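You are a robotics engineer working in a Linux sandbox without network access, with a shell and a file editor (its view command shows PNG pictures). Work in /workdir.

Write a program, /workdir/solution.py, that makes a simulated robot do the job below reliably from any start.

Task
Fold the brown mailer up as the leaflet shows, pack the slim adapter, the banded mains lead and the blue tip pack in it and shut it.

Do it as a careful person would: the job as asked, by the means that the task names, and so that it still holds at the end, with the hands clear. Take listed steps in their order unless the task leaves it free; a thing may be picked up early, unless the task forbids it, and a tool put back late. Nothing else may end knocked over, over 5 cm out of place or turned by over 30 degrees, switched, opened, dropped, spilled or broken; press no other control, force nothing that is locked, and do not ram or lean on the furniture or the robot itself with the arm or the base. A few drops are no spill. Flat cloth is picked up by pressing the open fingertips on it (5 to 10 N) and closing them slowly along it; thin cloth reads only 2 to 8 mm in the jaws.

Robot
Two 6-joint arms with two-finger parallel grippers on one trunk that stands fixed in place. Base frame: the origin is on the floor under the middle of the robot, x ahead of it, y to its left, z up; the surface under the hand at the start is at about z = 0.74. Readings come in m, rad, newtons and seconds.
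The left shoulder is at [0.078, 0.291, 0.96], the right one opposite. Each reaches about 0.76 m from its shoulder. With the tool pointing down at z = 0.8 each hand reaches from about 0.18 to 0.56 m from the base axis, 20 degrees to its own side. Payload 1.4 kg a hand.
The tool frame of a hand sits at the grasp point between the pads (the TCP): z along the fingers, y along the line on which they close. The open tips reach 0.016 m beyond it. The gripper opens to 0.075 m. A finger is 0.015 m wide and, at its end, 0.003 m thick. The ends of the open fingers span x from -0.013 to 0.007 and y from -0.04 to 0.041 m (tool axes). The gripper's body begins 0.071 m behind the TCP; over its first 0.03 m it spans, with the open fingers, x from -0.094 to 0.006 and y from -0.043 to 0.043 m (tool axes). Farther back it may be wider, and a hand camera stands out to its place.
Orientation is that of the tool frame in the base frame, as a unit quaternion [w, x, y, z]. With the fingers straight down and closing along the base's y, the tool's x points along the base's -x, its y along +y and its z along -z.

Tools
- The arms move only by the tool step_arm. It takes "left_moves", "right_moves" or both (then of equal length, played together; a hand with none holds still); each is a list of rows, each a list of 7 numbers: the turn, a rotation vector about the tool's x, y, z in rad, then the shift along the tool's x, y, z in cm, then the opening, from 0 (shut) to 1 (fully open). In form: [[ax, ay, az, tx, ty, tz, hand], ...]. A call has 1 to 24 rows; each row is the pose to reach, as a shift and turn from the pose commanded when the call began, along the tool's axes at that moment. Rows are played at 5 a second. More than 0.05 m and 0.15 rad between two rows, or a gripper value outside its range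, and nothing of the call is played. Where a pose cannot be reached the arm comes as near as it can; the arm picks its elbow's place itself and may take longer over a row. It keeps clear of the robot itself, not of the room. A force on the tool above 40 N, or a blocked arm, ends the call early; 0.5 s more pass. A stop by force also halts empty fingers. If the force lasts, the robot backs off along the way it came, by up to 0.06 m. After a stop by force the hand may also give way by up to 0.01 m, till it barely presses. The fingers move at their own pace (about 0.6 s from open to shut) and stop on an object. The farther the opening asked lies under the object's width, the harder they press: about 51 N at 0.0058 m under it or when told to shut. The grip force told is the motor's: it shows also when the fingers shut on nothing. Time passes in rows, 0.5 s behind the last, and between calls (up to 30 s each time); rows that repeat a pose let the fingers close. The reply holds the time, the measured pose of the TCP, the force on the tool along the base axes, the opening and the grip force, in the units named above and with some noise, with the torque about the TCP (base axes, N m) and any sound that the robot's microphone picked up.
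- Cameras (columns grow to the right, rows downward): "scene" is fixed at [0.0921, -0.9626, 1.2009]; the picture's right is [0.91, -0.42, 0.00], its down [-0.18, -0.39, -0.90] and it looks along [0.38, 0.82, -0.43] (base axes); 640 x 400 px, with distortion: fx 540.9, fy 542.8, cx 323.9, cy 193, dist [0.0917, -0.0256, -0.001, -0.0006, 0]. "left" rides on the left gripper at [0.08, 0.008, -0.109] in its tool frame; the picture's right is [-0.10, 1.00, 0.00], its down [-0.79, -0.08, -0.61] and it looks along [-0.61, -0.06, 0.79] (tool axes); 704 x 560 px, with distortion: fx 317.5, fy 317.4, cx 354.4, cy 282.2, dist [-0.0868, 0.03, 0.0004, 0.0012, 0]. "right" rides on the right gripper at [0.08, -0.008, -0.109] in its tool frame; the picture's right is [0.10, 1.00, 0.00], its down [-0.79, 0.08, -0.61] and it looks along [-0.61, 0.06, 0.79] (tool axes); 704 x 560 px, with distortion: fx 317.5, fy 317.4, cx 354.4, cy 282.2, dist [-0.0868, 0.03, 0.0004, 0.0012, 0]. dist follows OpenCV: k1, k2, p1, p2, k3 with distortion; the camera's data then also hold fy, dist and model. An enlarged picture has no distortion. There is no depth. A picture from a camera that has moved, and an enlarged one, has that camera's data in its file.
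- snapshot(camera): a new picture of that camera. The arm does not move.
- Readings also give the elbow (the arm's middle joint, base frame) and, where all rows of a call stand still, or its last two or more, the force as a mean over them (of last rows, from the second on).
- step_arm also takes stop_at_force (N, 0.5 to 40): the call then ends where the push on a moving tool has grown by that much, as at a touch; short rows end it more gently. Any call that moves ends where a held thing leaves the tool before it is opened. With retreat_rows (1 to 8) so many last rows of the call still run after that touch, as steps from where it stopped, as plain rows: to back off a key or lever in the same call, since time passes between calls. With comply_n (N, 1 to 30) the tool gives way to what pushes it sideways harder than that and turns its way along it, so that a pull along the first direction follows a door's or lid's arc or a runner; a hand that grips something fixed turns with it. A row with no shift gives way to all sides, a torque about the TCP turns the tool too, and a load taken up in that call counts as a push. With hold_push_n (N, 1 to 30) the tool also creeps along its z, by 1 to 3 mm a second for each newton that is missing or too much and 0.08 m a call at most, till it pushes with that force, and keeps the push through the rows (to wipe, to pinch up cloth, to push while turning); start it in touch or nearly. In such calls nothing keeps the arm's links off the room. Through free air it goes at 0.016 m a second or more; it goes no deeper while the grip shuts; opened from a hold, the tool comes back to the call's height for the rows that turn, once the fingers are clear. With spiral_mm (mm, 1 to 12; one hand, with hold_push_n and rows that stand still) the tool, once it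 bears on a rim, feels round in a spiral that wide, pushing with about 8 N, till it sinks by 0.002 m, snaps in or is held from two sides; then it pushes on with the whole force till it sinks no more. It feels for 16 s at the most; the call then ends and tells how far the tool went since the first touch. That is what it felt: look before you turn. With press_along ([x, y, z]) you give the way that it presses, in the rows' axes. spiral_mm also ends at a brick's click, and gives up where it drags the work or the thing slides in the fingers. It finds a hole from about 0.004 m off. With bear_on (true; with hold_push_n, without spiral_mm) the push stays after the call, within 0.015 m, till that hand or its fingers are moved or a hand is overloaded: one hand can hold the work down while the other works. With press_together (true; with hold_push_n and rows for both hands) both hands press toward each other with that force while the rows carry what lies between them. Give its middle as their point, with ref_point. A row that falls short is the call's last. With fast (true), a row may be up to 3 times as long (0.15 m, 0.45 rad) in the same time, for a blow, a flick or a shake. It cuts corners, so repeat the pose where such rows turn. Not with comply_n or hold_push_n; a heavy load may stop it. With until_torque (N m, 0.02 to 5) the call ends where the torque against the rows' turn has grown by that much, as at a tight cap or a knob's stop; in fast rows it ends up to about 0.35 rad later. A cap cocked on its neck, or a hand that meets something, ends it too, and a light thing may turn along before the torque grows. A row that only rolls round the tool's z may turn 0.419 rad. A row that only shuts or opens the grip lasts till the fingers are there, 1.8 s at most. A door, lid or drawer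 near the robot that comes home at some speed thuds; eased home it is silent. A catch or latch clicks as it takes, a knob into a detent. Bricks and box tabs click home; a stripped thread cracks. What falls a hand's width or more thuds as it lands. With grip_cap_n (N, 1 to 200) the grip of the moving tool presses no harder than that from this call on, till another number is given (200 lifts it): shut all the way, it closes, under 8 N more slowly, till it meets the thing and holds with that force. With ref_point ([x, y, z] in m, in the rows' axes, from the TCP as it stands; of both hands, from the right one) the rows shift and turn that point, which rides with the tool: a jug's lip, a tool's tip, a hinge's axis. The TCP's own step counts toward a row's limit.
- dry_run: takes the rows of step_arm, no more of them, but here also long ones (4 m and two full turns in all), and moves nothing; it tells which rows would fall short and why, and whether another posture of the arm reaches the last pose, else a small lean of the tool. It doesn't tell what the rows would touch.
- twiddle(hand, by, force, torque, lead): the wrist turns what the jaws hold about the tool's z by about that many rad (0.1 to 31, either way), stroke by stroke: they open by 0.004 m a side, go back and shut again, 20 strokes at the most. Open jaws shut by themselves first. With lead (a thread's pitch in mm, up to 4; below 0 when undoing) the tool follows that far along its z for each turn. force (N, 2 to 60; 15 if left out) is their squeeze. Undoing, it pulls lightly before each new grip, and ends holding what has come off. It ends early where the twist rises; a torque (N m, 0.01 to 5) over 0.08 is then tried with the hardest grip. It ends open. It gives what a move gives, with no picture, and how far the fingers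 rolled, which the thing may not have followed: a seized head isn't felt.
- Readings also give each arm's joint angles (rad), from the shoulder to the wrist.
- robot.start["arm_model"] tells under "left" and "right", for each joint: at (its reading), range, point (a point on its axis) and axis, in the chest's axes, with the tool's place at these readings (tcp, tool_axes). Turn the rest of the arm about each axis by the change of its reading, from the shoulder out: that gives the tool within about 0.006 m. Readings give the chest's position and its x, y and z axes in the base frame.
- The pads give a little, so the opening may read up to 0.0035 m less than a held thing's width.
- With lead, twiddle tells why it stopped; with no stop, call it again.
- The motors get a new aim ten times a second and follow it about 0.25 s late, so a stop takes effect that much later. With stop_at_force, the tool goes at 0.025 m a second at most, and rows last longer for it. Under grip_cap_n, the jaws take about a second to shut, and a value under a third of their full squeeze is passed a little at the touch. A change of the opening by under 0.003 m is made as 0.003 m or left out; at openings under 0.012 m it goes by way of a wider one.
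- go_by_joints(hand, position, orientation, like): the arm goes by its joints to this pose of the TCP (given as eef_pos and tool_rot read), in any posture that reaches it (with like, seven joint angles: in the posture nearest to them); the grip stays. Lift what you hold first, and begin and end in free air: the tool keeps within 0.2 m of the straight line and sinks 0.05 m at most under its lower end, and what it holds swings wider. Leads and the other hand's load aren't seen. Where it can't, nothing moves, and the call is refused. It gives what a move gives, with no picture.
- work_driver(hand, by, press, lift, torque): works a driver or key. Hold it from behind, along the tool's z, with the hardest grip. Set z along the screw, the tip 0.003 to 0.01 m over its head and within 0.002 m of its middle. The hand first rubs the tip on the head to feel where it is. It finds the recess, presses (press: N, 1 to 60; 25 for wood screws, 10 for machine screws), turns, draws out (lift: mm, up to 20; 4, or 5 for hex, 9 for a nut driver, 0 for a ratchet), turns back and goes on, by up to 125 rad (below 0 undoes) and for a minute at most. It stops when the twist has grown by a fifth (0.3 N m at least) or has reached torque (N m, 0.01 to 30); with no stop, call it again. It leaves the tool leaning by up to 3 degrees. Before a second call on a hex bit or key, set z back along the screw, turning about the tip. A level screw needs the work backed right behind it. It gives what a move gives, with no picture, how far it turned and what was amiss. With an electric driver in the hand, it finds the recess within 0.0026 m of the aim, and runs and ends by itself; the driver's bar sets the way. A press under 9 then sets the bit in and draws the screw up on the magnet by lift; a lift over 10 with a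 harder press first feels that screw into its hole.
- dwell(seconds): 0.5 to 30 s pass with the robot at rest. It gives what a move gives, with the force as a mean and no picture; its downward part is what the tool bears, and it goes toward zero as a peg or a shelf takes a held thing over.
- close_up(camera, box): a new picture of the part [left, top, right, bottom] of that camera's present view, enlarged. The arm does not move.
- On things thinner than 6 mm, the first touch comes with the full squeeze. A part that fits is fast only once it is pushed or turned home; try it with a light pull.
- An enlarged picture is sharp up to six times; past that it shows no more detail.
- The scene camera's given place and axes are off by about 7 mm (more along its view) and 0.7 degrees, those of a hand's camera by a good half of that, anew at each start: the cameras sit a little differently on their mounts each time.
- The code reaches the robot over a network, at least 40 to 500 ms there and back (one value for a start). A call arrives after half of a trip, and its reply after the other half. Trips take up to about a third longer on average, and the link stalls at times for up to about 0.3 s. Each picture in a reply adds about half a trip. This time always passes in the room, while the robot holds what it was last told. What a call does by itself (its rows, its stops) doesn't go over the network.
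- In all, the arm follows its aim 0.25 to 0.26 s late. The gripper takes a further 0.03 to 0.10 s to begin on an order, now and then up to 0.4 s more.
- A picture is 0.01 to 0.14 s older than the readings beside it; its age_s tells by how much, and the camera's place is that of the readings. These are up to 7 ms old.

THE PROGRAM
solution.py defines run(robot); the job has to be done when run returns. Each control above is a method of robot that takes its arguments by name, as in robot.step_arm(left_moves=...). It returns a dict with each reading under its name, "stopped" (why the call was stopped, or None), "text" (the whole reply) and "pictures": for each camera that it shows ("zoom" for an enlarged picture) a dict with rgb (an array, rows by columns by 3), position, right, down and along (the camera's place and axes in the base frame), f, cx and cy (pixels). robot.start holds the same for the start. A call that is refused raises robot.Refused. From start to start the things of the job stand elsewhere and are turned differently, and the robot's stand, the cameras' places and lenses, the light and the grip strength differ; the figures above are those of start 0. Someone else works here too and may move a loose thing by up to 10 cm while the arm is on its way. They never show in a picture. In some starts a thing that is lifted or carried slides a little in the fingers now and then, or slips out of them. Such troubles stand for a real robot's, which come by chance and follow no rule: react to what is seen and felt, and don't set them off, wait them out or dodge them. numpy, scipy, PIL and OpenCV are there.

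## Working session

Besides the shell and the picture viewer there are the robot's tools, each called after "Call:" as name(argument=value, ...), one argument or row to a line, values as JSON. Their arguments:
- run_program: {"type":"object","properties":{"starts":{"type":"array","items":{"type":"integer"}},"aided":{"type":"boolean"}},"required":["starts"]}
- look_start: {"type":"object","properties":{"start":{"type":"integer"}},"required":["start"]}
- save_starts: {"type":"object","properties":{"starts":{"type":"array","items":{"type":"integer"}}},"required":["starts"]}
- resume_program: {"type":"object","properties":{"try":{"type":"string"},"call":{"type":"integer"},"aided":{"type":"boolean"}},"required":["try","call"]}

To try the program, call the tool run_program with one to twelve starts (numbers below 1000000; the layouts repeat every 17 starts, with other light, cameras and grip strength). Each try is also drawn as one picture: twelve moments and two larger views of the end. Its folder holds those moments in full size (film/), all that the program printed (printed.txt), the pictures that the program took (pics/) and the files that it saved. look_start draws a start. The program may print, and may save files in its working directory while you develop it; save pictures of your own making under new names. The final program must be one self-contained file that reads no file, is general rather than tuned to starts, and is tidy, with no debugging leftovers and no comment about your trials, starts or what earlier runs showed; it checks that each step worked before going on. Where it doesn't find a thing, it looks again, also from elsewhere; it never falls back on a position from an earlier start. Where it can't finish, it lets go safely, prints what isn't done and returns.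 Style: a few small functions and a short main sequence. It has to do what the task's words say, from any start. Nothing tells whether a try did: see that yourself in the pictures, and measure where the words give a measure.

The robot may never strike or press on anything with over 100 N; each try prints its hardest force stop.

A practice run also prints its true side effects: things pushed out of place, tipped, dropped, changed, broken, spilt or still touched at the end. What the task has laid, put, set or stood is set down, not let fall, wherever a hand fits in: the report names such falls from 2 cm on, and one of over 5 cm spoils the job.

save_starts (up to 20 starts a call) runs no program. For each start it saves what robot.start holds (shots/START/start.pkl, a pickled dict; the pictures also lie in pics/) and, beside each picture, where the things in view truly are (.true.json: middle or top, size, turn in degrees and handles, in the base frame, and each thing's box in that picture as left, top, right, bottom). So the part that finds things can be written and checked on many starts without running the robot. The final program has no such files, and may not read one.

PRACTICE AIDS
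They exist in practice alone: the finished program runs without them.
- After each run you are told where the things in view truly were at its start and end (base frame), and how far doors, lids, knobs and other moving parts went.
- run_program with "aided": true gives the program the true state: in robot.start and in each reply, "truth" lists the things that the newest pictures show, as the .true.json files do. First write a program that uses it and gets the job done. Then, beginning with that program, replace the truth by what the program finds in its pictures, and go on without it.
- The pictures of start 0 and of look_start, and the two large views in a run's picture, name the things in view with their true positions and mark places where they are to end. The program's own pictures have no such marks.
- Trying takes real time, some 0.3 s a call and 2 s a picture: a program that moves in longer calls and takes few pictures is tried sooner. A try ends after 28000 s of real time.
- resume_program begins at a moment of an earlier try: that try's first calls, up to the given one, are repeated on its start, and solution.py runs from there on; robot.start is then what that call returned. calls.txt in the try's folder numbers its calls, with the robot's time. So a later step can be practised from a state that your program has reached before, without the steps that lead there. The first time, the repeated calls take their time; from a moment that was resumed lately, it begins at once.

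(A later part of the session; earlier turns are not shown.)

```bash
cd /workdir; cat src/e_track.py src/f_setup.py src/g_pack.py
```

```text
# ---------------------------------------------------------------- following the mailer

SLABS = [np.array([(x, y, z) for x, y in panel.corners for z in (0, CARD)]) for panel in PANELS.values()]
SLAB_POINTS, SLAB_PANEL = np.vstack(SLABS), np.repeat(np.arange(len(SLABS)), [len(slab) for slab in SLABS])
SLAB_ENDS = np.cumsum([len(slab) for slab in SLABS])[:-1]


def card_evidence(picture):
    """1 on card, -1 beside it, and 0 on what is dark enough to be a hand."""
    brown = picture.brownness()
    return (picture.clear * (brown - (1 - brown) * (against_table(picture)[0] > .5))).astype(np.float32)


def edge_evidence(picture):
    """Near 1 along the card's cut edges."""
    shade = np.log(picture.grey)
    slope = np.hypot(cv2.Sobel(shade, -1, 1, 0), cv2.Sobel(shade, -1, 0, 1))
    return cv2.GaussianBlur(np.minimum(slope / .5, 1) * picture.clear, (0, 0), 1.5)


class View:
    """A picture, ready to be compared with shapes that the mailer may have."""

    def __init__(self, picture):
        self.picture, self.camera = picture, picture.camera()
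        self.card, self.edges = card_evidence(picture), edge_evidence(picture)

    def within(self, image, corners):
        return sum_within(image, np.split(self.picture.project(corners, self.camera), SLAB_ENDS))

    def along(self, points):
        return sample(self.edges, self.picture.project(points, self.camera)[None]).sum()


def fit_mailer(pictures, pose, angles, loose):
    """The pose and the loose creases' angles that fit the pictures best; None if they don't show the mailer.

    `angles` are those from before; `loose` gives those that are now expected.
    """
    views, names = [View(picture) for picture in pictures], list(loose)
    rims = np.isin(RIM_PANEL, [list(PANELS).index(name) for name in loose])
    points, panels = np.r_[SLAB_POINTS, RIM_POINTS[rims]], np.r_[SLAB_PANEL, RIM_PANEL[rims]]
    expected = np.array(list(loose.values()), float)

    def state(x):
        return pose @ frame((*x[:2], 0), turn(Z, x[2])), {**angles, **dict(zip(loose, x[3:]))}

    def shape(x):
        place, folds = state(x)
        return np.split(carry(place, folded(points, panels, folds)), [len(SLAB_POINTS)])

    def likeness(x):
        corners, edges = shape(x)
        return (sum(view.within(view.card, corners) + 20 * view.along(edges) for view in views)
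                - 3 * np.abs(x[3:] - expected).sum())

    def shifted(x):
        return np.r_[climb(lambda shift: likeness(np.r_[shift, x[3:]]), x[:3], np.array([16, 16, 8]), 2), x[3:]]

    def refolded(x):
        for i in [*range(3, len(x))] * 2:
            trials = x[i], angles[names[i - 3]], *range(0, 125, 5)
            x = max((np.r_[x[:i], angle, x[i + 1:]] for angle in trials), key=likeness)
        return x

    x = np.r_[0, 0, 0, expected]
    x = max(refolded(shifted(x)), shifted(refolded(x)), key=likeness)
    x = climb(likeness, x, np.r_[4, 4, 2, np.full(len(loose), 4)], 3)
    card, seen = np.sum([[view.within(image, shape(x)[0]) for image in (view.card, abs(view.card))] for view in views], 0)
    return state(x) if card > .7 * seen > 5000 else None


def look(cell, expected=(), hands=()):
    """Rest the hands and see where the mailer stands, and how far the creases are folded that should now be so."""
    mailer, hands = cell.mailer, hands or cell.hands
    expected = dict(expected, front=dict(expected).get('front', mailer.angles['front']))
    for shift in (0, 0, 0), (0, 0, 45), (30, 0, 20):
        rest(*hands, shift=shift)
        found = fit_mailer([snapshot(hand) for hand in hands], mailer.pose, mailer.angles, expected)
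        for hand in hands:
            hand.anchor()
        if found:
            mailer.pose, mailer.angles = found
            return
    raise Trouble('the mailer was lost from sight')


# ---------------------------------------------------------------- getting ready

STATIONS = [on_table(x, y, -90) for x, y in ((385, 0), (380, 20), (372, 40), (368, 60), (365, 80))]
HALF_ROOM = [(200, -150), (285, -90), (285, -50), (385, -50), (385, 90), (280, 120), (185, 150), (172, 250), (110, 335)]
ROOM = HALF_ROOM + mirrored(HALF_ROOM)       # what the blank and the hands need of the table
DRAG_SPOTS = (195, -35), (195, 35), (140, -40), (140, 40), (130, -95), (130, 95)
WIDE_VIEWS = ((150, -50, 220, aim(-90, 5, 0)), (380, -85, 220, aim(-90, 0, 0)), (340, 20, 220, aim(-90, 5, 20)),
              (240, 0, 200, aim(-20, 20, 5)))
CLOSE_VIEWS = ((150, 0, 160, aim(0, 50, 0)), (130, -60, 110, aim(0, 25, 15)), (200, -10, 100, aim(-90, 45, 20)),
               (160, 40, 120, aim(-90, -5, 30)), (150, 20, 110, aim(-90, 0, 10)))


def tour(cell, views, within):
    """Both hands' pictures from each of these views."""
    pictures = []
    for view in views:
        move(*(hand.to(hand.at(*view, within=within), grip=OPEN, push=0) for hand in cell.hands), pace=BRISK, hold=2)
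        pictures += [snapshot(hand) for hand in cell.hands]
        for hand in cell.hands:
            hand.anchor()
    return pictures


def study_blank(cell, views, within):
    """Find the flat blank and use it as a gauge for the arms and cameras; gives the pictures."""
    for shift in (0, 0, 0), (30, 0, 30), (-30, 20, 30):
        pictures = tour(cell, views, within @ frame(shift))
        sightings = sight_all(pictures, find_blank(pictures))
        if all(sum(s.picture.hand is hand for s in sightings) > 1 for hand in cell.hands):
            if calibrate(cell, cell.rounds + [sightings]) < 2:
                cell.rounds.append(sightings)
                return pictures
    raise Trouble('the flat blank was not found')


def find_things(cell, pictures, things):
    """Note where the things lie, looking again from elsewhere for any that the pictures don't show."""
    for thing in things:
        for shift in (0, 0, 0), (0, -30, 40), (0, 60, 20), None:
            place = find_thing(cell, pictures, thing)
            if place is not None:
                break
            if shift is None:
                raise Trouble(f'the {thing.name} was not found')
            pictures = tour(cell, WIDE_VIEWS[1:3], STATIONS[0] @ frame(shift))
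        cell.places[thing] = place


def under_blank(*poses):
    return np.any([cover(pose, panel.corners) for pose in poses for panel in PANELS.values()], 0)


def distance_to(cells):
    return ndimage.distance_transform_edt(~cells) * CELL


def survey(cell):
    """Find everything, map the free table and choose the place at which to work."""
    pictures = study_blank(cell, WIDE_VIEWS, STATIONS[0])
    find_things(cell, pictures, (LEAD, ADAPTER, PACK))
    loose = [cover(place, footprint(thing, 22)) for thing, place in cell.places.items()]
    free = bare_table(pictures) | (distance_to(under_blank(cell.mailer.pose)) <= 12) | np.any(loose, 0)
    cell.taken = ndimage.binary_opening(~free, iterations=1)
    behind = cell.taken & (MAP_X[:, None] > 380)
    cell.station = min(STATIONS, key=lambda station: (behind & cover(station, ROOM)).sum() + station[1, 3] / 20)


def way_of_blank(cell):
    return [between(cell.mailer.pose, cell.station, share) for share in np.linspace(0, 1, 7)]


def on_blank(hand, spot, blank, z=1):
    """The pose of a finger on a spot of the blank; the tool stays square to the robot."""
    return frame(hand.at(*spot, z, np.eye(3), within=blank)[:3, 3],
                 hand.at(0, 0, 0, aim(0, 10, 0), within=hand.cell.station)[:3, :3])


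def drag_spot(hand, way):
    """The spot of the blank that the hand reaches best all along the way."""
    return max(DRAG_SPOTS, key=lambda spot: min(hand.slack(on_blank(hand, spot, blank)) for blank in way))


def drag_blank(cell):
    """Slide the flat blank to the working place with a fingertip of each hand."""
    way, hands = way_of_blank(cell), cell.hands
    paths = {h: [on_blank(h, drag_spot(h, way), blank) for blank in way] for h in hands}

    def left_to_go(hand):
        return (paths[hand][-1] - hand.pose())[:3, 3] * (1, 1, 0)

    def pull(hand):
        ahead = (-hand.side, 1, 1) * (left_to_go(hand) @ way[0][:3, :3])
        return 5 * ahead / max(norm(ahead), 10) - 8 * Z

    move(*(h.to(*(frame(z * Z) @ paths[h][0] for z in (110, 16)), grip=0) for h in hands), pace=BRISK, hold=0)
    move(*(h.to(paths[h][0]) for h in hands), pace=6, hold=0)
    move(*(h.to(push=-8 * Z) for h in hands), least=3, hold=0)
    move(*(h.to(push=pull(h)) for h in hands), least=2, hold=0)
    move(*(h.to(*paths[h][1:]) for h in hands), pace=10)
    for _ in range(3):
        if max(norm(left_to_go(h)) for h in hands) > 3:
            move(*(h.to(frame(np.clip(left_to_go(h), -15, 15)) @ h.goal()) for h in hands), pace=6)
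    move(*(h.to(paths[h][-1], push=0, relax=True) for h in hands), least=3, hold=0)
    move(*(h.to(frame(120 * Z) @ h.goal()) for h in hands), hold=0)


def square_blank(cell):
    """Bring the blank to the working place, with the loose things out of the way."""
    for _ in range(4):
        for thing in THINGS:
            see_to(cell, thing, park, well_placed)
        if not agree(cell.mailer.pose, cell.station, 10, 2.5):
            drag_blank(cell)
        study_blank(cell, CLOSE_VIEWS, cell.station)
        if agree(cell.mailer.pose, cell.station, 12, 3):
            return
    raise Trouble('the blank would not slide into place')


# ---------------------------------------------------------------- carrying things

Grasp = namedtuple('Grasp', 'hand thing way_round along lean tilt')
CARRY_HEIGHT = 105


def packing_grasp(hand, thing, way_round=0):
    """The grasp that fits in the mailer: across the thing's near end, leaning toward the lid."""
    return Grasp(hand, thing, way_round, -25 * (thing.size[0] > OPEN), 15, 0)


def awkwardness(grasp):
    change = np.subtract(grasp[3:], packing_grasp(*grasp[:2])[3:])
    return np.abs(change) @ (.3, 1, 3) + grasp.way_round % 180 / 5


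def span(grasp):
    return grasp.thing.size[0 if grasp.way_round % 180 else 1]


def holding(grasp, place, height=0):
    """The pose that holds a thing this high over a place whose x runs along the thing."""
    hand, thing, way_round, along, lean, tilt = grasp
    return hand.at(0, along, thing.size[2] / 2 - 3 + abs(tilt) / 4 + height, turn(Y, tilt) @ aim(-90, 0, lean),
                   within=place @ frame(rotation=turn(Z, way_round - 90)))


def lid_gap(pose, mailer):
    """How far a hand stays beside or in front of the lid of a mailer that stands here."""
    x, y, _ = carry(inv(mailer) @ pose, BULK).T
    return max(np.abs(x).min() - 160, 50 - y.max())


def ease(grasp, place, mailer=None):
    """The room that a grasp leaves to the arm's limits and, if there is one, to the standing mailer."""
    poses = [holding(grasp, place, height) for height in (0, CARRY_HEIGHT)]
    return min(*map(grasp.hand.slack, poses), 1 if mailer is None else lid_gap(poses[0], mailer) / 150)


def hand_for(cell, place):
    return cell.left if place[1, 3] > cell.station[1, 3] else cell.right


def choose_grasp(cell, thing):
    """The plainest grasp that reaches the thing with some room to spare."""
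    place, long, mailer = cell.places[thing], thing.size[0] > OPEN, cell.mailer
    kinds = product(range(0, 360, 180 if long else 90), (-25, 0, 25) if long else (0,), range(-15, 46, 10),
                    (0, 8, -8, 15, -15))
    grasps = [Grasp(hand_for(cell, place), thing, *kind) for kind in kinds]
    eases = {grasp: ease(grasp, place, mailer.pose if mailer.stands() else None) for grasp in grasps}
    enough = .04 if mailer.stands() else .15
    best = max(eases, key=lambda grasp: 75 * min(eases[grasp] / enough, 1) + eases[grasp] - awkwardness(grasp))
    if eases[best] < .02:
        raise Trouble(f'the {thing.name} is out of reach')
    return best


def holds(grasp):
    return abs(grasp.hand.width - span(grasp)) < 5


def note(cell, thing, place):
    """Remember where a thing was seen, or forget its place if it was not."""
    cell.places.pop(thing, None)
    if place is not None:
        cell.places[thing] = place


def close_in(grasp):
    """Come down on a thing, watching it on the way, and grip it. False if it is not where it was thought to be."""
    hand, thing, cell = grasp.hand, grasp.thing, grasp.hand.cell
    for height, pace, slip in (CARRY_HEIGHT, BRISK, 25), (45, 20, 10), (12, 10, 8):
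        place = cell.places[thing]
        hand.go(holding(grasp, place, height), grip=min(OPEN, span(grasp) + 28), push=0, pace=pace, hold=2)
        seen = fit_thing([snapshot(hand)], thing, place)
        if seen is None or not agree(seen, place, slip, slip):
            hand.go(holding(grasp, place, CARRY_HEIGHT), pace=BRISK)
            note(cell, thing, find_thing(cell, [snapshot(hand)], thing))
            return False
        if height > thing.size[2]:
            cell.places[thing] = seen
    hand.go(frame((hand.goal() - hand.pose())[2, 3] * Z) @ holding(grasp, place), pace=5)
    hand.go(grip=0, squeeze=30, hold=6)
    if not holds(grasp):
        hand.go(grip=OPEN, hold=3)
        hand.go(holding(grasp, place, CARRY_HEIGHT))
    return holds(grasp)


def locate(cell, thing):
    """Where the thing lies; it is looked for if that is not known."""
    if thing not in cell.places:
        rest(*cell.hands)
        find_things(cell, tour(cell, WIDE_VIEWS[:2], STATIONS[0]), [thing])
        rest(*cell.hands)
    return cell.places[thing]


def gate(hand):
    """The way for a hand that passes to or from the standing mailer: beside it, in front of its lid."""
    return [hand.at(290, -45, CARRY_HEIGHT + 20, aim(-90, 0, 20))] if hand.cell.mailer.stands() else []


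def pick(grasp):
    """Lift a thing; whether that worked."""
    hand, thing, cell = grasp.hand, grasp.thing, grasp.hand.cell
    hand.go(*gate(hand), pace=BRISK, hold=0)
    if not close_in(grasp):
        return False
    cell.load = grasp, cell.places.pop(thing)
    hand.go(frame(30 * Z) @ hand.goal(), hold=0)
    return True


def set_down(grasp, place, *way):
    """Carry the held thing along a way, lower it to its place, let go and see where it lies."""
    hand, thing, cell = grasp.hand, grasp.thing, grasp.hand.cell
    hand.go(*way, holding(grasp, place, 60), pace=BRISK)
    if not holds(grasp):
        raise Trouble(f'the {thing.name} slipped')
    hand.go(holding(grasp, place, 15), holding(grasp, place, -1), pace=10)
    cell.load = None
    hand.go(grip=span(grasp) + 6, hold=3)
    hand.go(holding(grasp, place, 30), frame(-10 * X) @ holding(grasp, place, CARRY_HEIGHT))
    note(cell, thing, fit_thing([snapshot(hand)], thing, place))


def put_back(grasp, place):
    """Draw a hand that was carrying straight up; if it still has the thing, set it down where it came from."""
    hand = grasp.hand
    hand.go(frame(max(0, CARRY_HEIGHT + 20 - hand.where()[2]) * Z) @ hand.goal(), *gate(hand))
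    if holds(grasp):
        set_down(grasp, place, holding(grasp, place, CARRY_HEIGHT))
        hand.go(*gate(hand), pace=BRISK, hold=0)


def needed_room(cell):
    return cover(cell.station, ROOM) | (distance_to(under_blank(*way_of_blank(cell))) <= 10)


def packing_ease(hand, thing, place):
    return max(ease(packing_grasp(hand, thing, way_round), place, hand.cell.station) for way_round in (0, 180))


def parking_place(cell, grasp):
    """The spot beside the working room that is freest and that the hand reaches best, both now and later."""
    hand, thing = grasp[:2]
    others = [cover(place, footprint(other, 0)) for other, place in cell.places.items() if other is not thing]
    room = np.minimum(distance_to(np.any([cell.taken, *others], 0)) / 300, distance_to(needed_room(cell)) / 60)
    points = [(x * thing.size[0], y * thing.size[1], 0) for x, y in product((-.5, -.25, 0, .25, .5), (-.5, .5))]
    best, choice, lifted = .05, None, holding(grasp, cell.places[thing], CARRY_HEIGHT)
    for x, y, yaw in product(range(230, 600, 16), range(150, 560, 16), range(0, 360, 30)):
        place = on_table(x, y * hand.side, yaw)
        cells = (carry(place, points)[:, :2] - (MAP_X[0], MAP_Y[0])) / CELL
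        if (merit := ndimage.map_coordinates(room, cells.T, order=0).min()) > best:
            midway = between(lifted, holding(grasp, place, CARRY_HEIGHT), .5)
            if (merit := min(merit, ease(grasp, place), hand.slack(midway), packing_ease(hand, thing, place))) > best:
                best, choice = merit, place
    if choice is None:
        raise Trouble(f'there is no room for the {thing.name}')
    return choice


def park(cell, thing):
    """Set a thing down out of the way, where it is easy to take again."""
    grasp = choose_grasp(cell, thing)
    place = parking_place(cell, grasp)
    if pick(grasp):
        set_down(grasp, place, frame(40 * Z) @ grasp.hand.goal())
    grasp.hand.go(grasp.hand.at(230, -50, 170, aim(-90, 5, 10), within=cell.station), grip=OPEN, pace=BRISK, hold=0)


def well_placed(cell, thing):
    """Whether a thing is out of the way of the folding and can be packed from where it lies."""
    place = locate(cell, thing)
    in_the_way = (cover(place, footprint(thing, -6)) & needed_room(cell)).any()
    return not in_the_way and packing_ease(hand_for(cell, place), thing, place) > .05


def pack(cell, thing):
    """Lay a thing in its place in the mailer, keeping in front of the standing lid."""
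    grasp = choose_grasp(cell, thing)
    hand = grasp.hand
    berth = cell.mailer.pose @ frame((*thing.berth, CARD), turn(Z, 90 - grasp.way_round))
    if awkwardness(grasp):
        park(cell, thing)
    elif pick(grasp):
        set_down(grasp, berth, frame(80 * Z) @ hand.goal(), *gate(hand),
                 frame(-15 * X) @ holding(grasp, berth, CARRY_HEIGHT))
        hand.go(hand.at(200, -50, 125, aim(-90, 0, 20)), pace=BRISK, hold=0)
        look(cell)


def packed(cell, thing):
    return cell.mailer.holds(locate(cell, thing))
```

```bash
cd /workdir; cat src/d_vision.py src/e_things.py
```

```text
# ---------------------------------------------------------------- pictures

CELL = 4.                                   # mm a cell of the table's map
MAP_X, MAP_Y = np.arange(100, 780, CELL), np.arange(-660, 680, CELL)
FINGER_HULL = [(x, y, z) for z, back, wedge in ((17, 4, -7), (-37, 15, -50), (-60, 24, -97))
               for x in (7, wedge) for y in (0, back)]


def white_balance(rgb):
    """The gains that give the table its usual grey; the gripper's body, at the picture's foot, is nearly as grey."""
    colour = cv2.GaussianBlur(rgb.astype(np.float32), (0, 0), 2).reshape(-1, 3) + 1
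    shade = colour / colour.mean(1)[:, None]
    table = (norm(shade - np.median(shade[-len(shade) // 7:], 0), axis=1) < .12) & (colour.mean(1) > 90)
    return np.float32((151, 153, 155)) / np.median(colour[table], 0)


class Picture:
    """A hand camera's picture, with the joint readings at which it was taken."""

    def __init__(self, hand, shot):
        self.hand, self.joints, self.width, self.shot = hand, hand.joints(), hand.width, shot
        colour = cv2.GaussianBlur(shot['rgb'].astype(np.float32), (0, 0), .8) * hand.gains + 1
        self.grey = colour.mean(2)
        self.warm = (colour[..., 0] - colour[..., 2]) / (colour[..., 0] + colour[..., 2])
        self.green = colour[..., 1] / self.grey - 1
        self.clear = self.unhidden()

    def camera(self, errors=None):
        return self.hand.pose(self.joints, errors) @ self.hand.mount(errors)

    def project(self, points, camera):
        x, y, depth = np.moveaxis(carry(inv(camera), points), -1, 0)
        x, y = (np.clip(a / np.maximum(depth, 1), -3, 3) for a in (x, y))
        (k1, k2, p1, p2, k3), r2, shot = self.shot['dist'], x * x + y * y, self.shot
        stretch = 1 + r2 * (k1 + r2 * (k2 + r2 * k3))
        return np.stack([shot['f'] * (x * stretch + 2 * p1 * x * y + p2 * (r2 + 2 * x * x)) + shot['cx'],
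                         shot['fy'] * (y * stretch + 2 * p2 * x * y + p1 * (r2 + 2 * y * y)) + shot['cy']], -1)

    def unhidden(self):
        """1 where the hand's own fingers and body are not in the way."""
        clear = np.ones(self.grey.shape, np.uint8)
        for sign in 1, -1:
            hull = self.project((np.array(FINGER_HULL) + self.width / 2 * Y) * (1, sign, 1) - TIP[:3, 3], self.hand.mount())
            cv2.fillConvexPoly(clear, cv2.convexHull(hull.astype(np.int32)), 0)
        clear[int(.7 * len(clear)):] = 0
        return cv2.erode(clear, np.ones((13, 13), np.uint8), borderValue=0).astype(np.float32)

    def from_above(self, image, height, xs=MAP_X, ys=MAP_Y):
        """An image of this camera, laid on a level plane at this height over the table."""
        grid = np.stack(np.broadcast_arrays(xs[:, None], ys, TABLE + height), -1)
        return sample(image, self.project(grid, self.camera()))

    def brownness(self):
        """1 on card and 0 on the grey table, whatever the light."""
        return np.clip((self.warm - .04) / .16, 0, 1) * (np.abs(self.green) < .09)


def sample(image, pixels):
    return cv2.remap(image, pixels.astype(np.float32), None, cv2.INTER_LINEAR)


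def snapshot(hand):
    return Picture(hand, hand.cell.call('snapshot', camera=hand.name)['pictures'][hand.name])


def best_match(evidence, stencil, yaws):
    """Where on the map a stencil fits best, and turned how: its score and its pose."""
    found, half = [], len(stencil) // 2
    for yaw in yaws:
        rotation = turn(Z, yaw)[:2, :2]
        turned = cv2.warpAffine(stencil, np.c_[rotation, half - rotation @ (half, half)], stencil.shape[:2],
                                flags=cv2.WARP_INVERSE_MAP + cv2.INTER_LINEAR)
        score = np.atleast_3d(cv2.filter2D(evidence, -1, turned, borderType=cv2.BORDER_CONSTANT)).sum(2)
        i, j = np.unravel_index(score.argmax(), score.shape)
        found.append((score[i, j], MAP_X[i], MAP_Y[j], yaw))
    score, *place = max(found)
    return score, on_table(*place)


def sum_within(image, shapes):
    """The sum of an image within the convex hulls of these sets of pixels."""
    mask = np.zeros(image.shape, np.uint8)
    for pixels in shapes:
        cv2.fillConvexPoly(mask, cv2.convexHull(np.round(8 * pixels).astype(np.int32)), 1, shift=3)
    return cv2.mean(image, mask)[0] * cv2.countNonZero(mask)


def climb(score, x, steps, halvings):
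    """Go uphill from x, one coordinate at a time, with ever smaller steps."""
    best = score(x)
    for _ in range(halvings + 1):
        before = -np.inf
        while best > before:
            before = best
            for step in np.r_[np.diag(steps), -np.diag(steps)]:
                if (found := score(x + step)) > best:
                    x, best = x + step, found
        steps = steps / 2
    return x


# ---------------------------------------------------------------- finding the mailer

Sighting = namedtuple('Sighting', 'picture camera weight')   # a camera's pose in the flat blank's frame
TIP_CORNERS = (6.5, -39, 2), (6.5, 39, 2)
ERROR_SIZES = np.repeat([10, .012, .05, .05, 4, .006], 3)


def rim(panel, spacing=5):
    """Points round a panel, and the directions that lead out of it there."""
    points, outward = [], []
    for a, b in zip(panel.corners, np.roll(panel.corners, -1, 0)):
        count = int(norm(b - a) / spacing) + 1
        points += [(*(a + (b - a) * (k + .5) / count), CARD / 2) for k in range(count)]
        outward += [np.cross((*(b - a) / norm(b - a), 0), Z)] * count
    return np.array(points), np.array(outward)


RIMS = {name: rim(panel) for name, panel in PANELS.items()}
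RIM_POINTS, RIM_OUTWARD = (np.vstack(part) for part in zip(*RIMS.values()))
RIM_PANEL = np.repeat(np.arange(len(RIMS)), [len(points) for points, _ in RIMS.values()])


def blank_stencil():
    """The flat blank on the map's grid: 1 inside it and -1 in a belt round it."""
    half = int(360 / CELL)
    inside = np.zeros((2 * half + 1,) * 2, np.float32)
    for panel in PANELS.values():
        cv2.fillPoly(inside, [np.round(np.array(panel.corners)[:, ::-1] / CELL + half).astype(np.int32)], 1)
    return 2 * inside - cv2.dilate(inside, np.ones((17, 17), np.uint8))


def find_blank(pictures):
    """The flat blank's rough pose."""
    evidence = sum(p.from_above((2 * p.brownness() - 1) * p.clear, CARD) for p in pictures)
    return best_match(np.clip(evidence, -2, 2), blank_stencil(), range(0, 360, 4))[1]


def folded(points, panels, angles):
    """Where points of the flat blank, on the panels with these numbers, lie in the mailer's frame."""
    poses = panel_poses(angles)
    poses = np.array([poses[name] for name in PANELS])[panels]
    return np.einsum('nij,nj->ni', poses[:, :3, :3], points) + poses[:, :3, 3]


def outline(picture, camera, angles):
    """The rim points that lie on the mailer's outline in a picture: points, panels, pixels and outward directions."""
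    def pixels(offset):
        return picture.project(folded(RIM_POINTS + offset, RIM_PANEL, angles), camera)

    middle, faces = pixels(0), (pixels(-CARD / 2 * Z), pixels(CARD / 2 * Z))
    along = pixels(np.cross(Z, RIM_OUTWARD)) - middle
    normal = along[:, ::-1] * (1, -1) / (norm(along, axis=1)[:, None] + 1e-9)
    normal *= np.sign(np.sum(normal * (pixels(RIM_OUTWARD) - middle), 1))[:, None]
    upper = np.sum(normal * (faces[1] - middle), 1)[:, None] > 0
    covered = np.zeros_like(picture.grey)
    for number in range(len(PANELS)):
        hull = cv2.convexHull(np.vstack([face[RIM_PANEL == number] for face in faces]).astype(np.float32))
        cv2.fillConvexPoly(covered, np.round(hull).astype(np.int32), 1)
    edge = np.where(upper, faces[1], faces[0])
    beyond = edge[:, None] + normal[:, None] * np.array([[2.5], [4]])
    keep = (sample(covered, beyond).max(1) < .3) & (sample(picture.clear, beyond).min(1) > .9)
    points = RIM_POINTS + np.where(upper, 1, -1) * CARD / 2 * Z
    return points[keep], RIM_PANEL[keep], edge[keep], normal[keep]


def edges_seen(picture, camera, angles, reach):
    """The outline's points for which an end of the card is seen within `reach` pixels, with the pixels where it is."""
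    points, panels, edge, normal = outline(picture, camera, angles)
    if not len(points):
        return points, panels, edge, normal
    steps = np.arange(-reach - 1.5, reach + 2, .5)
    lines = edge[:, None] + normal[:, None] * steps[:, None]
    brown, clear = sample(picture.brownness(), lines), sample(picture.clear, lines)
    fall = (brown[:, :-6] - brown[:, 6:]) * (clear[:, 3:-3] > .9)
    near = np.abs(np.arange(fall.shape[1]) - fall.argmax(1)[:, None]) <= 4
    weight = np.clip(fall, 1e-6, 1) ** 2 * near
    seen = edge + normal * (weight @ steps[3:-3] / weight.sum(1))[:, None]
    keep = fall.max(1) > .4
    return points[keep], panels[keep], seen[keep], normal[keep]


def sight_blank(picture, blank, reaches):
    """Fit the camera to the flat blank's outline; None if too little of it is found."""
    camera = inv(blank) @ picture.camera()
    for reach in reaches:
        points, _, seen, normal = edges_seen(picture, camera, {}, reach)

        def misses(x):
            return np.r_[np.sum((picture.project(points, camera @ nudge(x)) - seen) * normal, 1), x[:3] / 50, 5 * x[3:]]

        fit = least_squares(misses, np.zeros(6), loss='cauchy', f_scale=max(.5, reach / 6), x_scale=[10] * 3 + [.03] * 3)
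        camera = camera @ nudge(fit.x)
    if np.sum(np.abs(fit.fun) < 1.2) < max(80, .7 * len(outline(picture, camera, {})[0])):
        return None
    scatter = 4 * inv(fit.jac.T @ fit.jac) + np.diag([.4] * 3 + [.0015] * 3) ** 2
    return Sighting(picture, camera, np.linalg.cholesky(inv(scatter)).T)


def fingertips(pictures):
    """The pixels of the two open fingertips, which are dark in all of a hand's pictures."""
    grey, first, tips = np.max([p.grey for p in pictures], 0), pictures[0], []
    for u, v in first.project(TIP_CORNERS, first.hand.mount()):
        us, vs = np.arange(u - 40, u + 40, .25), np.arange(v - 30, v + 40, .25)
        patch = sample(grey, np.stack(np.meshgrid(us, vs), -1))
        parts, _ = ndimage.label(patch < (np.percentile(patch, 4) + np.percentile(patch, 60)) / 2)
        rows, columns = np.nonzero(parts == np.bincount(parts[-1])[1:].argmax() + 1)
        tips.append((us[columns[rows < rows.min() + 10]].mean(), vs[rows.min()]))
    return np.array(tips)


def calibrate(cell, rounds):
    """Fit the arms' and cameras' errors to rounds of sightings, in each of which the blank lay still.

    Sets the mailer's pose to that of the last round and returns that round's typical misfit, 1 being normal.
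    """
    pictures = {hand: [s.picture for sightings in rounds for s in sightings if s.picture.hand is hand]
                for hand in cell.hands}
    if not all(pictures.values()):
        raise Trouble('a hand did not see the blank')
    tips = {hand: fingertips(pictures[hand]) for hand in cell.hands}
    guesses = [sightings[0].picture.camera() @ inv(sightings[0].camera) for sightings in rounds]

    def unpack(x):
        blanks = [on_table(*(guess[:2, 3] + 10 * shift[:2]), heading(guess) + shift[2])
                  for guess, shift in zip(guesses, x[36:].reshape(-1, 3))]
        return dict(zip(cell.hands, x[:36].reshape(2, 18) * ERROR_SIZES)), blanks

    def misses(x):
        errors, blanks = unpack(x)
        parts = [x[:36]]
        parts += [(pictures[h][0].project(TIP_CORNERS, h.mount(errors[h])) - tips[h]).ravel() / .4 for h in cell.hands]
        for blank, sightings in zip(blanks, rounds):
            for picture, camera, weight in sightings:
                miss = inv(blank @ camera) @ picture.camera(errors[picture.hand])
                parts.append(weight @ np.r_[miss[:3, 3], unspin(miss[:3, :3])])
        return np.concatenate(parts)

    start = np.r_[cell.left.errors / ERROR_SIZES, cell.right.errors / ERROR_SIZES, np.zeros(3 * len(rounds))]
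    fit = least_squares(misses, start, loss='soft_l1', f_scale=3, max_nfev=12)
    errors, blanks = unpack(fit.x)
    for hand in cell.hands:
        hand.errors = errors[hand]
        for picture in pictures[hand]:
            picture.clear = picture.unhidden()
    cell.mailer.pose = blanks[-1]
    return np.sqrt(np.mean(fit.fun[-6 * len(rounds[-1]):] ** 2))


def sight_all(pictures, blank, reaches=(40, 25, 15, 8, 4, 3)):
    return list(filter(None, (sight_blank(picture, blank, reaches) for picture in pictures)))


# ---------------------------------------------------------------- finding the things and free room

Thing = namedtuple('Thing', 'name size bevel patch berth')   # patch: its white part; berth: its place in the mailer
ADAPTER = Thing('slim adapter', (104, 48, 26), 3, (56, 35), (-46, 2))
LEAD = Thing('banded mains lead', (100, 32, 18), 13, (42, 32), (5, 2))
PACK = Thing('blue tip pack', (55, 40, 18), 0, (0, 0), (50, -15))
THINGS = ADAPTER, LEAD, PACK


def against_table(picture):
    """A picture's brightness and warmth as compared with those of the bare table."""
    clear, grey, warm = (picture.from_above(image, 0, np.arange(260, 600, 8.), np.arange(-500, 560, 8.))
                         for image in (picture.clear, picture.grey, picture.warm))
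    plain = (clear > .9) & (np.abs(warm + .02) < .09) & (grey > 80)
    if not plain.any():
        return picture.grey / 150, picture.warm
    return picture.grey / np.median(grey[plain]), picture.warm - np.median(warm[plain])


def bare_table(pictures):
    """The map's cells that most pictures show as bare table."""
    votes = 0
    for p in pictures:
        light, warm = against_table(p)
        plain = (np.abs(warm) < .07) & (np.abs(p.green) < .05) & (light > .55) & (light < 1.27)
        votes += p.from_above((2 * plain - 1) * p.clear, 0)
    return votes > 0


def thing_evidence(picture, thing):
    """Two images, between -1 and 1: of the thing's own colour and of white."""
    light, warm = against_table(picture)
    if thing is not PACK:
        body = np.minimum((.54 - light - 7 * np.clip(warm + .025, -.06, 0)) / .08, (.22 - np.abs(warm + .1)) / .03)
        body = np.maximum(body, (.2 - light) / .04)
    else:
        body = np.maximum((-warm * np.maximum(light, .7) - .16) / .06, -1. * (light < 1.25))
    white = np.minimum((light - 1.1) / .1, (.1 - warm) / .03)
    return [(np.clip(image, -1, 1) * picture.clear).astype(np.float32) for image in (body, white)]


def thing_stencil(thing, step):
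    """What those two images, seen from above, should show round the thing's middle; a perfect match scores 1."""
    half = int(thing.size[0] / step)
    along, across = np.abs(np.mgrid[-half:half + 1, -half:half + 1]) * 2 * step

    def within(length, width, *_):
        return np.clip((length - along) / step / 2 + .5, 0, 1) * np.clip((width - across) / step / 2 + .5, 0, 1)

    body, patch = within(*thing.size), within(*thing.patch) * any(thing.patch)
    dark, belt = body - patch, within(*np.add(thing.size, 36)) - body
    belt /= belt.sum()
    stencil = np.dstack([dark / dark.sum() - belt, patch / dark.sum() - belt * patch.max() / 2])
    return cv2.GaussianBlur((stencil / np.abs(stencil).sum()).astype(np.float32), (0, 0), 2.5 / step)


def cover(pose, corners, xs=MAP_X, ys=MAP_Y):
    """The map's cells under a polygon."""
    cells = (carry(pose, np.pad(corners, ((0, 0), (0, 1))))[:, :2] - (xs[0], ys[0])) / (xs[1] - xs[0])
    return cv2.fillPoly(np.zeros((len(xs), len(ys)), np.uint8), [np.round(cells[:, ::-1]).astype(np.int32)], 1) > 0


def oblong(length, width):
    return np.array([(1, 1), (-1, 1), (-1, -1), (1, -1)]) * (length, width) / 2


def footprint(thing, margin):
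    return oblong(*np.add(thing.size[:2], 2 * margin))


def guess_thing(cell, pictures, thing):
    """The pose on the map that looks most like the thing."""
    evidence, seen = 0, 0
    for p in pictures:
        body, white = thing_evidence(p, thing)
        evidence += np.dstack([p.from_above(body, thing.size[2] / 2), p.from_above(white, thing.size[2])])
        seen += p.from_above(p.clear, thing.size[2] / 2)
    evidence /= np.maximum(seen, 1)[..., None]
    for other, place in cell.places.items():
        if {thing, other} == {ADAPTER, LEAD}:
            evidence[cover(place, footprint(other, 4))] = -1
    return best_match(evidence, thing_stencil(thing, CELL), range(0, 180, 6))[1]


def in_sight(picture, place):
    """1 where a picture can show what lies at this place: in the mailer, that is through its opening."""
    mailer = picture.hand.cell.mailer
    if not mailer.holds(place):
        return picture.clear
    opening = carry(mailer.pose, np.c_[oblong(190, 124), np.full(4, WALL)])
    pixels = picture.project(opening, picture.camera()).astype(np.int32)
    return picture.clear * cv2.fillConvexPoly(np.zeros_like(picture.clear), pixels, 1)


def fit_thing(pictures, thing, guess, contrast=.2):
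    """The pose near the guess at which the thing's shape fits the pictures; None if they don't show it there."""
    cameras, clears = [p.camera() for p in pictures], [in_sight(p, guess) for p in pictures]
    bodies = [thing_evidence(p, thing)[0] * clear for p, clear in zip(pictures, clears)]
    shape = np.vstack([oblong(*thing.size[:2] - thing.bevel * cut) for cut in 2 * np.eye(2)])
    belt, top = footprint(thing, 12), thing.size[2]
    boxed = pictures[0].hand.cell.mailer.holds(guess)      # in the mailer its sides mirror the card
    patch = oblong(*thing.patch), (top / 2, top) if thing is LEAD else (top,)

    def under(images, pose, corners, heights=(.8 * top * boxed, top)):
        block = carry(pose, [(x, y, z) for x, y in corners for z in heights])
        return sum(sum_within(image, [p.project(block, camera)]) for p, camera, image in zip(pictures, cameras, images))

    def moved(x):
        return guess @ frame((*x[:2], 0), turn(Z, x[2]))

    def likeness(x):
        return under(bodies, moved(x), shape) - 1.5 * under(bodies, moved(x), *patch)

    pose = moved(climb(likeness, np.zeros(3), np.array([8, 8, 8]), 4))
    white, inside, around = (np.array([under(images, pose, *part) for images in (bodies, clears)])
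                             for part in (patch, [shape], [belt]))
    white, inside, around = (dark / (seen + 50) for dark, seen in (white, inside - white, around - inside))
    stands_out = inside > .2 - .4 * boxed and inside - around > contrast
    return pose if stands_out and (white < inside - .5 or thing is PACK) else None


def find_thing(cell, pictures, thing):
    return fit_thing(pictures, thing, guess_thing(cell, pictures, thing), contrast=1)


def agree(a, b, shift, degrees):
    """Whether two poses on the table are alike, but for a half turn."""
    step = inv(a) @ b
    return norm(step[:2, 3]) < shift and abs((heading(step) + 90) % 180 - 90) < degrees
```

```bash
cd /workdir; cat dev/h_lidfail.py; cat dev/mk.py; cat dev/harness.py; cat dev/h_truth.py; cat dev/t42.py
```

```text
_oe=on_edge
def on_edge(hand,lid,tuck,gap,off=0):
    if hand.cell.attempt==0:
        if int(D.cell.robot.start['t'])%2==MODE:
            if lid>=69: raise Trouble('test')
        elif lid>=9 and off==0: tuck=min(tuck,62)
    return _oe(hand,lid,tuck,gap,off)
MODE=0
"""usage: mk.py HARNESS [first last [run ...]]  -> solution.py ; 'final' for the plain program"""
import sys,glob,pickle
src=''.join(open(f).read() for f in sorted(glob.glob('/workdir/src/[a-z]_*.py'))); a=sys.argv[1:]
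if a[0]!='final':
    first,last=(int(a[1]),int(a[2])) if len(a)>1 else (0,99); sts={}
    for r in a[3:]:
        st=pickle.load(open(f'/workdir/runs/{r}/states.pkl','rb'))[first]; print(r,'resume at call',st['call'])
        sts[next(float(l.split()[1]) for l in open(f'/workdir/runs/{r}/calls.txt') if l.split()[:1]==[str(st['call'])])]=st
    src+=open('/workdir/dev/harness.py').read()+f'FIRST,LAST={first},{last}\nSTATES=pickle.loads({pickle.dumps(sts)!r})\n'+open('/workdir/dev/h_truth.py').read()+('' if a[0]=='truth' else open(f'/workdir/dev/h_{a[0]}.py').read())
compile(src,'s','exec'); open('/workdir/solution.py','w').write(src)


# ================= dev harness (never part of the final program)
import pickle,time,traceback,sys
np.set_printoptions(precision=1,suppress=True,linewidth=200)
class D: log=[]; tag=''; calls=0; truth={}; G=np.eye(4); states={}; moves=[]; t0=time.time()
_call=Cell.call
def call(self,control,**k):
    r=_call(self,control,**k); D.calls+=1
    for t in r.get('truth') or []: D.truth['brown mailer tuck flap' if 'tuck' in t['name'] else t['name']]=t
    D.fresh=r.get('truth')
    if r.get('stopped'): D.notes.append(f"STOP {D.calls} {r['stopped'][15:70]}")
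    if 'heard' in r.get('text',''): D.notes.append(str(D.calls)+r['text'][r['text'].index('heard')+6:][:40].split('\n')[0])
    if 'out of reach' in r.get('text',''): print('  SHORT',D.tag,D.calls,[l for l in r['text'].split('\n') if 'out of reach' in l][0][:190].replace('approached as far as the arm can',''))
    if control=='step_arm': D.moves.append((D.tag,D.calls,r['t'],{h.name:dict(where=h.where(),width=h.width,force=r[h.name+'_contact_force']) for h in self.hands if h.name+'_moves' in k},true_angles(),xyyaw(inv(self.mailer.pose)@D.G@true_pose()) if 'brown mailer' in D.truth else 0,D.truth.get('brown mailer',{}).get('tilt')))
    return r
Cell.call=call
_snapshot=snapshot
def snapshot(hand):
    p=_snapshot(hand); c=hand.cell
    D.log.append(dict(tag=D.tag,call=D.calls,hand=hand.name,shot=dict(p.shot,rgb=cv2.imencode('.png',p.shot['rgb'],[cv2.IMWRITE_PNG_COMPRESSION,1])[1]),q=p.joints,width=p.width,truth=D.fresh,errors=hand.errors.copy(),gains=hand.gains,mount=hand.given_mount,pose=c.mailer.pose.copy(),angles=dict(c.mailer.angles),G=D.G,places={t.name:v for t,v in c.places.items()}))
    return p
_move=move
def move(*legs,**k):
    _move(*legs,**k); m=D.moves[-1][3]
    for l in legs:
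        h=l.hand
        if h.name in m: m[h.name].update(miss=(inv(h.cell.mailer.pose)@h.pose()-inv(h.cell.mailer.pose)@h.goal())[:3,3]*(-h.side,1,1),dq=h.joints()-h.order.goal,travel=h.order.travel,push=h.order.push,how=k,rot=np.degrees(inv(h.cell.mailer.pose)[:3,:3]@unspin(h.pose()[:3,:3]@h.goal()[:3,:3].T))*(1,-h.side,-h.side))
def xyyaw(T): return np.r_[T[:2,3],heading(T)]
def true_pose():
    m=D.truth['brown mailer']; yaw=m['yaw']; a,b=(D.truth.get(f'brown mailer {s} outer wall') for s in('left','right'))
    if a and b:
        d=np.subtract(b['pivot'],a['pivot']); y=np.degrees(np.arctan2(d[1],d[0])); yaw=np.clip(y,yaw-.5,yaw+.5)
    return on_table(*(1000*np.array(m['centre'][:2])),yaw)
NAMES={n:'brown mailer '+{'front':'front wall','back':'back wall','tuck':'tuck flap'}.get(n,n.replace('wing','lid wing')) for n in list(PANELS)[1:]}
def true_angles(): return {n:D.truth[v]['now'] for n,v in NAMES.items() if v in D.truth}
def short(n): return 'floor' if n=='floor' else ''.join(w[0] for w in n.split())+('g' if 'wing' in n else '')
def fmt(A,ref): return ' '.join(f'{short(n)}{v:.0f}' for n,v in A.items() if abs(v-ref.get(n,0))>2.5)
def save_state(c,i):
    D.states[i]=dict(call=D.calls,hands={h.name:{k:(tuple(v) if k=='order' else v) for k,v in vars(h).items() if k!='cell'} for h in c.hands},pose=c.mailer.pose,angles=dict(c.mailer.angles),places={t.name:v for t,v in c.places.items()},taken=None if c.taken is None else np.packbits(c.taken),station=c.station,G=D.G,truth=dict(D.truth))
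def load_state(robot,S):
    c=_Cell.__new__(_Cell); c.load=None; c.robot,c.reply,c.mailer=robot,robot.start,Mailer(); c.rounds=[]; c.attempt=0; c.clicks=0
    for n,v in S['hands'].items():
        h=Hand.__new__(Hand); h.gains=np.ones(3,np.float32); vars(h).update(v,cell=c); h.order=Order(*h.order); setattr(c,n,h)
    c.hands=c.left,c.right; c.mailer.pose,c.mailer.angles=S['pose'],{'floor':0,**S['angles']}; c.places={t:S['places'][t.name] for t in THINGS if t.name in S['places']}
    c.taken=None if S['taken'] is None else np.unpackbits(S['taken'])[:len(MAP_X)*len(MAP_Y)].reshape(len(MAP_X),-1)>0
    c.station=S['station']; D.G=S['G']; D.calls=S['call']; D.truth=S['truth']; return c
def dump(): pickle.dump(D.log,open('log.pkl','wb')); pickle.dump(D.states,open('states.pkl','wb')); pickle.dump(D.moves,open('moves.pkl','wb'))
class Stop(BaseException): pass
D.step=0; D.depth=0
def unit(f,tag):
    def g(*a,**k):
        if D.depth: return f(*a,**k)
        i=D.step; D.step+=1
        if i<FIRST: return
        save_state(D.cell,i)
        if i>=LAST: raise Stop
        D.tag=f'{i}.{tag(*a)}'; D.depth=1
        try: return f(*a,**k)
        finally: D.depth=0
    return g
def gauge(c):
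    if D.truth: D.G=c.mailer.pose@inv(true_pose())
    print('station',I(xyyaw(c.station)[:2]),'at',I(xyyaw(c.mailer.pose)),'gauge',I(xyyaw(c.mailer.pose)-xyyaw(true_pose())) if D.truth else '',[len(r) for r in c.rounds])
I=lambda a:','.join(str(int(round(v))) for v in np.atleast_1d(a))
_sq=square_blank
def square_blank(c): _sq(c); gauge(c)
survey=unit(survey,lambda c:'survey'); square_blank=unit(square_blank,lambda c:'square')
ensure=unit(ensure,lambda f,hands,*a:f.__name__+':'+''.join(h.name[0] for h in hands)); see_to=unit(see_to,lambda c,t,f,d:f.__name__+':'+t.name.split()[-1])
_rest=rest
def rest(*h,**k):
    if D.depth or FIRST<=2: _rest(*h,**k)
_look=look
def look(c,expected=(),hands=()):
    before,old=dict(c.mailer.angles),c.mailer.pose; n=len(D.log); _look(c,expected,hands); A=c.mailer.angles; d=xyyaw(inv(old)@c.mailer.pose); s=''
    if D.truth:
        T,B=D.G@true_pose(),true_angles(); e=xyyaw(inv(T)@c.mailer.pose)
        for x in D.log[n:]: x['true']=(T,{**A,**B})
        s=(f' ERR {I(e)}' if max(abs(e[0]),abs(e[1]-1.5),3*abs(e[2]))>3.5 else '')+''.join(f' !{short(k)}{v:.0f}' for k,v in B.items() if abs(v-A[k])>(20 if 'top' in k else 4.5 if k in expected or k=='front' else 7))
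    D.notes.append(f"{D.tag.split('.')[0]}"+(f'#{c.attempt}' if c.attempt else '')+' '+' '.join(f'{short(k)}{v:.0f}' for k,v in A.items() if abs(v-before[k])>3 or k in list(expected)[:1])+(f' moved {I(d)}' if max(abs(d[0]),abs(d[1]),3*abs(d[2]))>6 else '')+s+('' if len(D.log)-n<=2 else ' RELOOK'))
D.notes=[]
import builtins
def print(*a):
    if D.notes: builtins.print(' | '.join(D.notes)); D.notes.clear()
    builtins.print(*a)
_set_down=set_down
def set_down(g,place,*way):
    _set_down(g,place,*way); seen=g.hand.cell.places.get(g.thing); ok=seen is not None and agree(seen,place,14,12); t=D.truth.get(g.thing.name); c=g.hand.cell; off=''
    if t: off=I(xyyaw(inv(place)@c.mailer.pose@inv(true_pose())@on_table(*(1000*np.array(t['centre'][:2])),t['yaw'])))+f" tilt{t['tilt']}"
    D.notes.append(f"set {g.thing.name.split()[-1]} {D.calls} {I(g[2:])} {'ok' if ok else 'NO'} off {off}"); return ok
_close_in=close_in
def close_in(g):
    was=g.hand.cell.places[g.thing]; ok=_close_in(g); now=g.hand.cell.places.get(g.thing)
    if not ok: D.notes.append(f"close_in failed {g.thing.name.split()[-1]} {D.calls} {I(xyyaw(was))}>{'' if now is None else I(xyyaw(now))}")
    return ok
_drag=drag_blank
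def drag_blank(c): D.notes.append('drag '+I(xyyaw(inv(c.mailer.pose)@c.station))); _drag(c)
_cal=calibrate
def calibrate(c,r):
    m=_cal(c,r); D.notes.append(f'cal {m:.1f}'); return m
_Cell=Cell
def Cell(robot): D.cell=load_state(robot,STATES[min(STATES,key=lambda t:abs(t-robot.start['t']))]) if STATES else _Cell(robot); return D.cell
_run=run
def run(robot):
    try: _run(robot); save_state(D.cell,D.step)
    except Stop: pass
    except Exception: print('FAIL',D.tag,D.calls,[f"{f.name}:{f.lineno}" for f in traceback.extract_tb(sys.exc_info()[2])][2:],repr(sys.exc_info()[1]))
    dump(); print('t',round(D.cell.reply['t']),'calls',D.calls,'real',round(time.time()-D.t0))
import sys,pickle,glob,numpy as np
for run in sys.argv[1:]:
    print(run)
    for m in pickle.load(open(glob.glob(f'/workdir/runs/{run}/moves.pkl')[0],'rb')):
        if not m[0].startswith(('20.','21.')) or 'right' not in m[3]: continue
        A=m[4]; v=m[3]['right']
        if 'lid' not in A or 'tuck' not in A: continue
        th,ph=A['lid'],A['tuck']; r=np.radians
        tip=np.array(v['where'][1:])-[v['width']/2+m[5][1],0]; cr=np.array([62.5-124*np.sin(r(th)),69.5+124*np.cos(r(th))]); u=np.array([-np.sin(r(th+ph)),np.cos(r(th+ph))]); d=tip-cr
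        if abs(d@[u[1],-u[0]])<16 or m[0].startswith('20.'): print(f"  {m[1]} lid {th:.1f} tuck {ph:.1f} s {d@u:.0f} n {d@[u[1],-u[0]]:.0f} w{v['width']:.0f} box {m[5][1]:.0f}")
```

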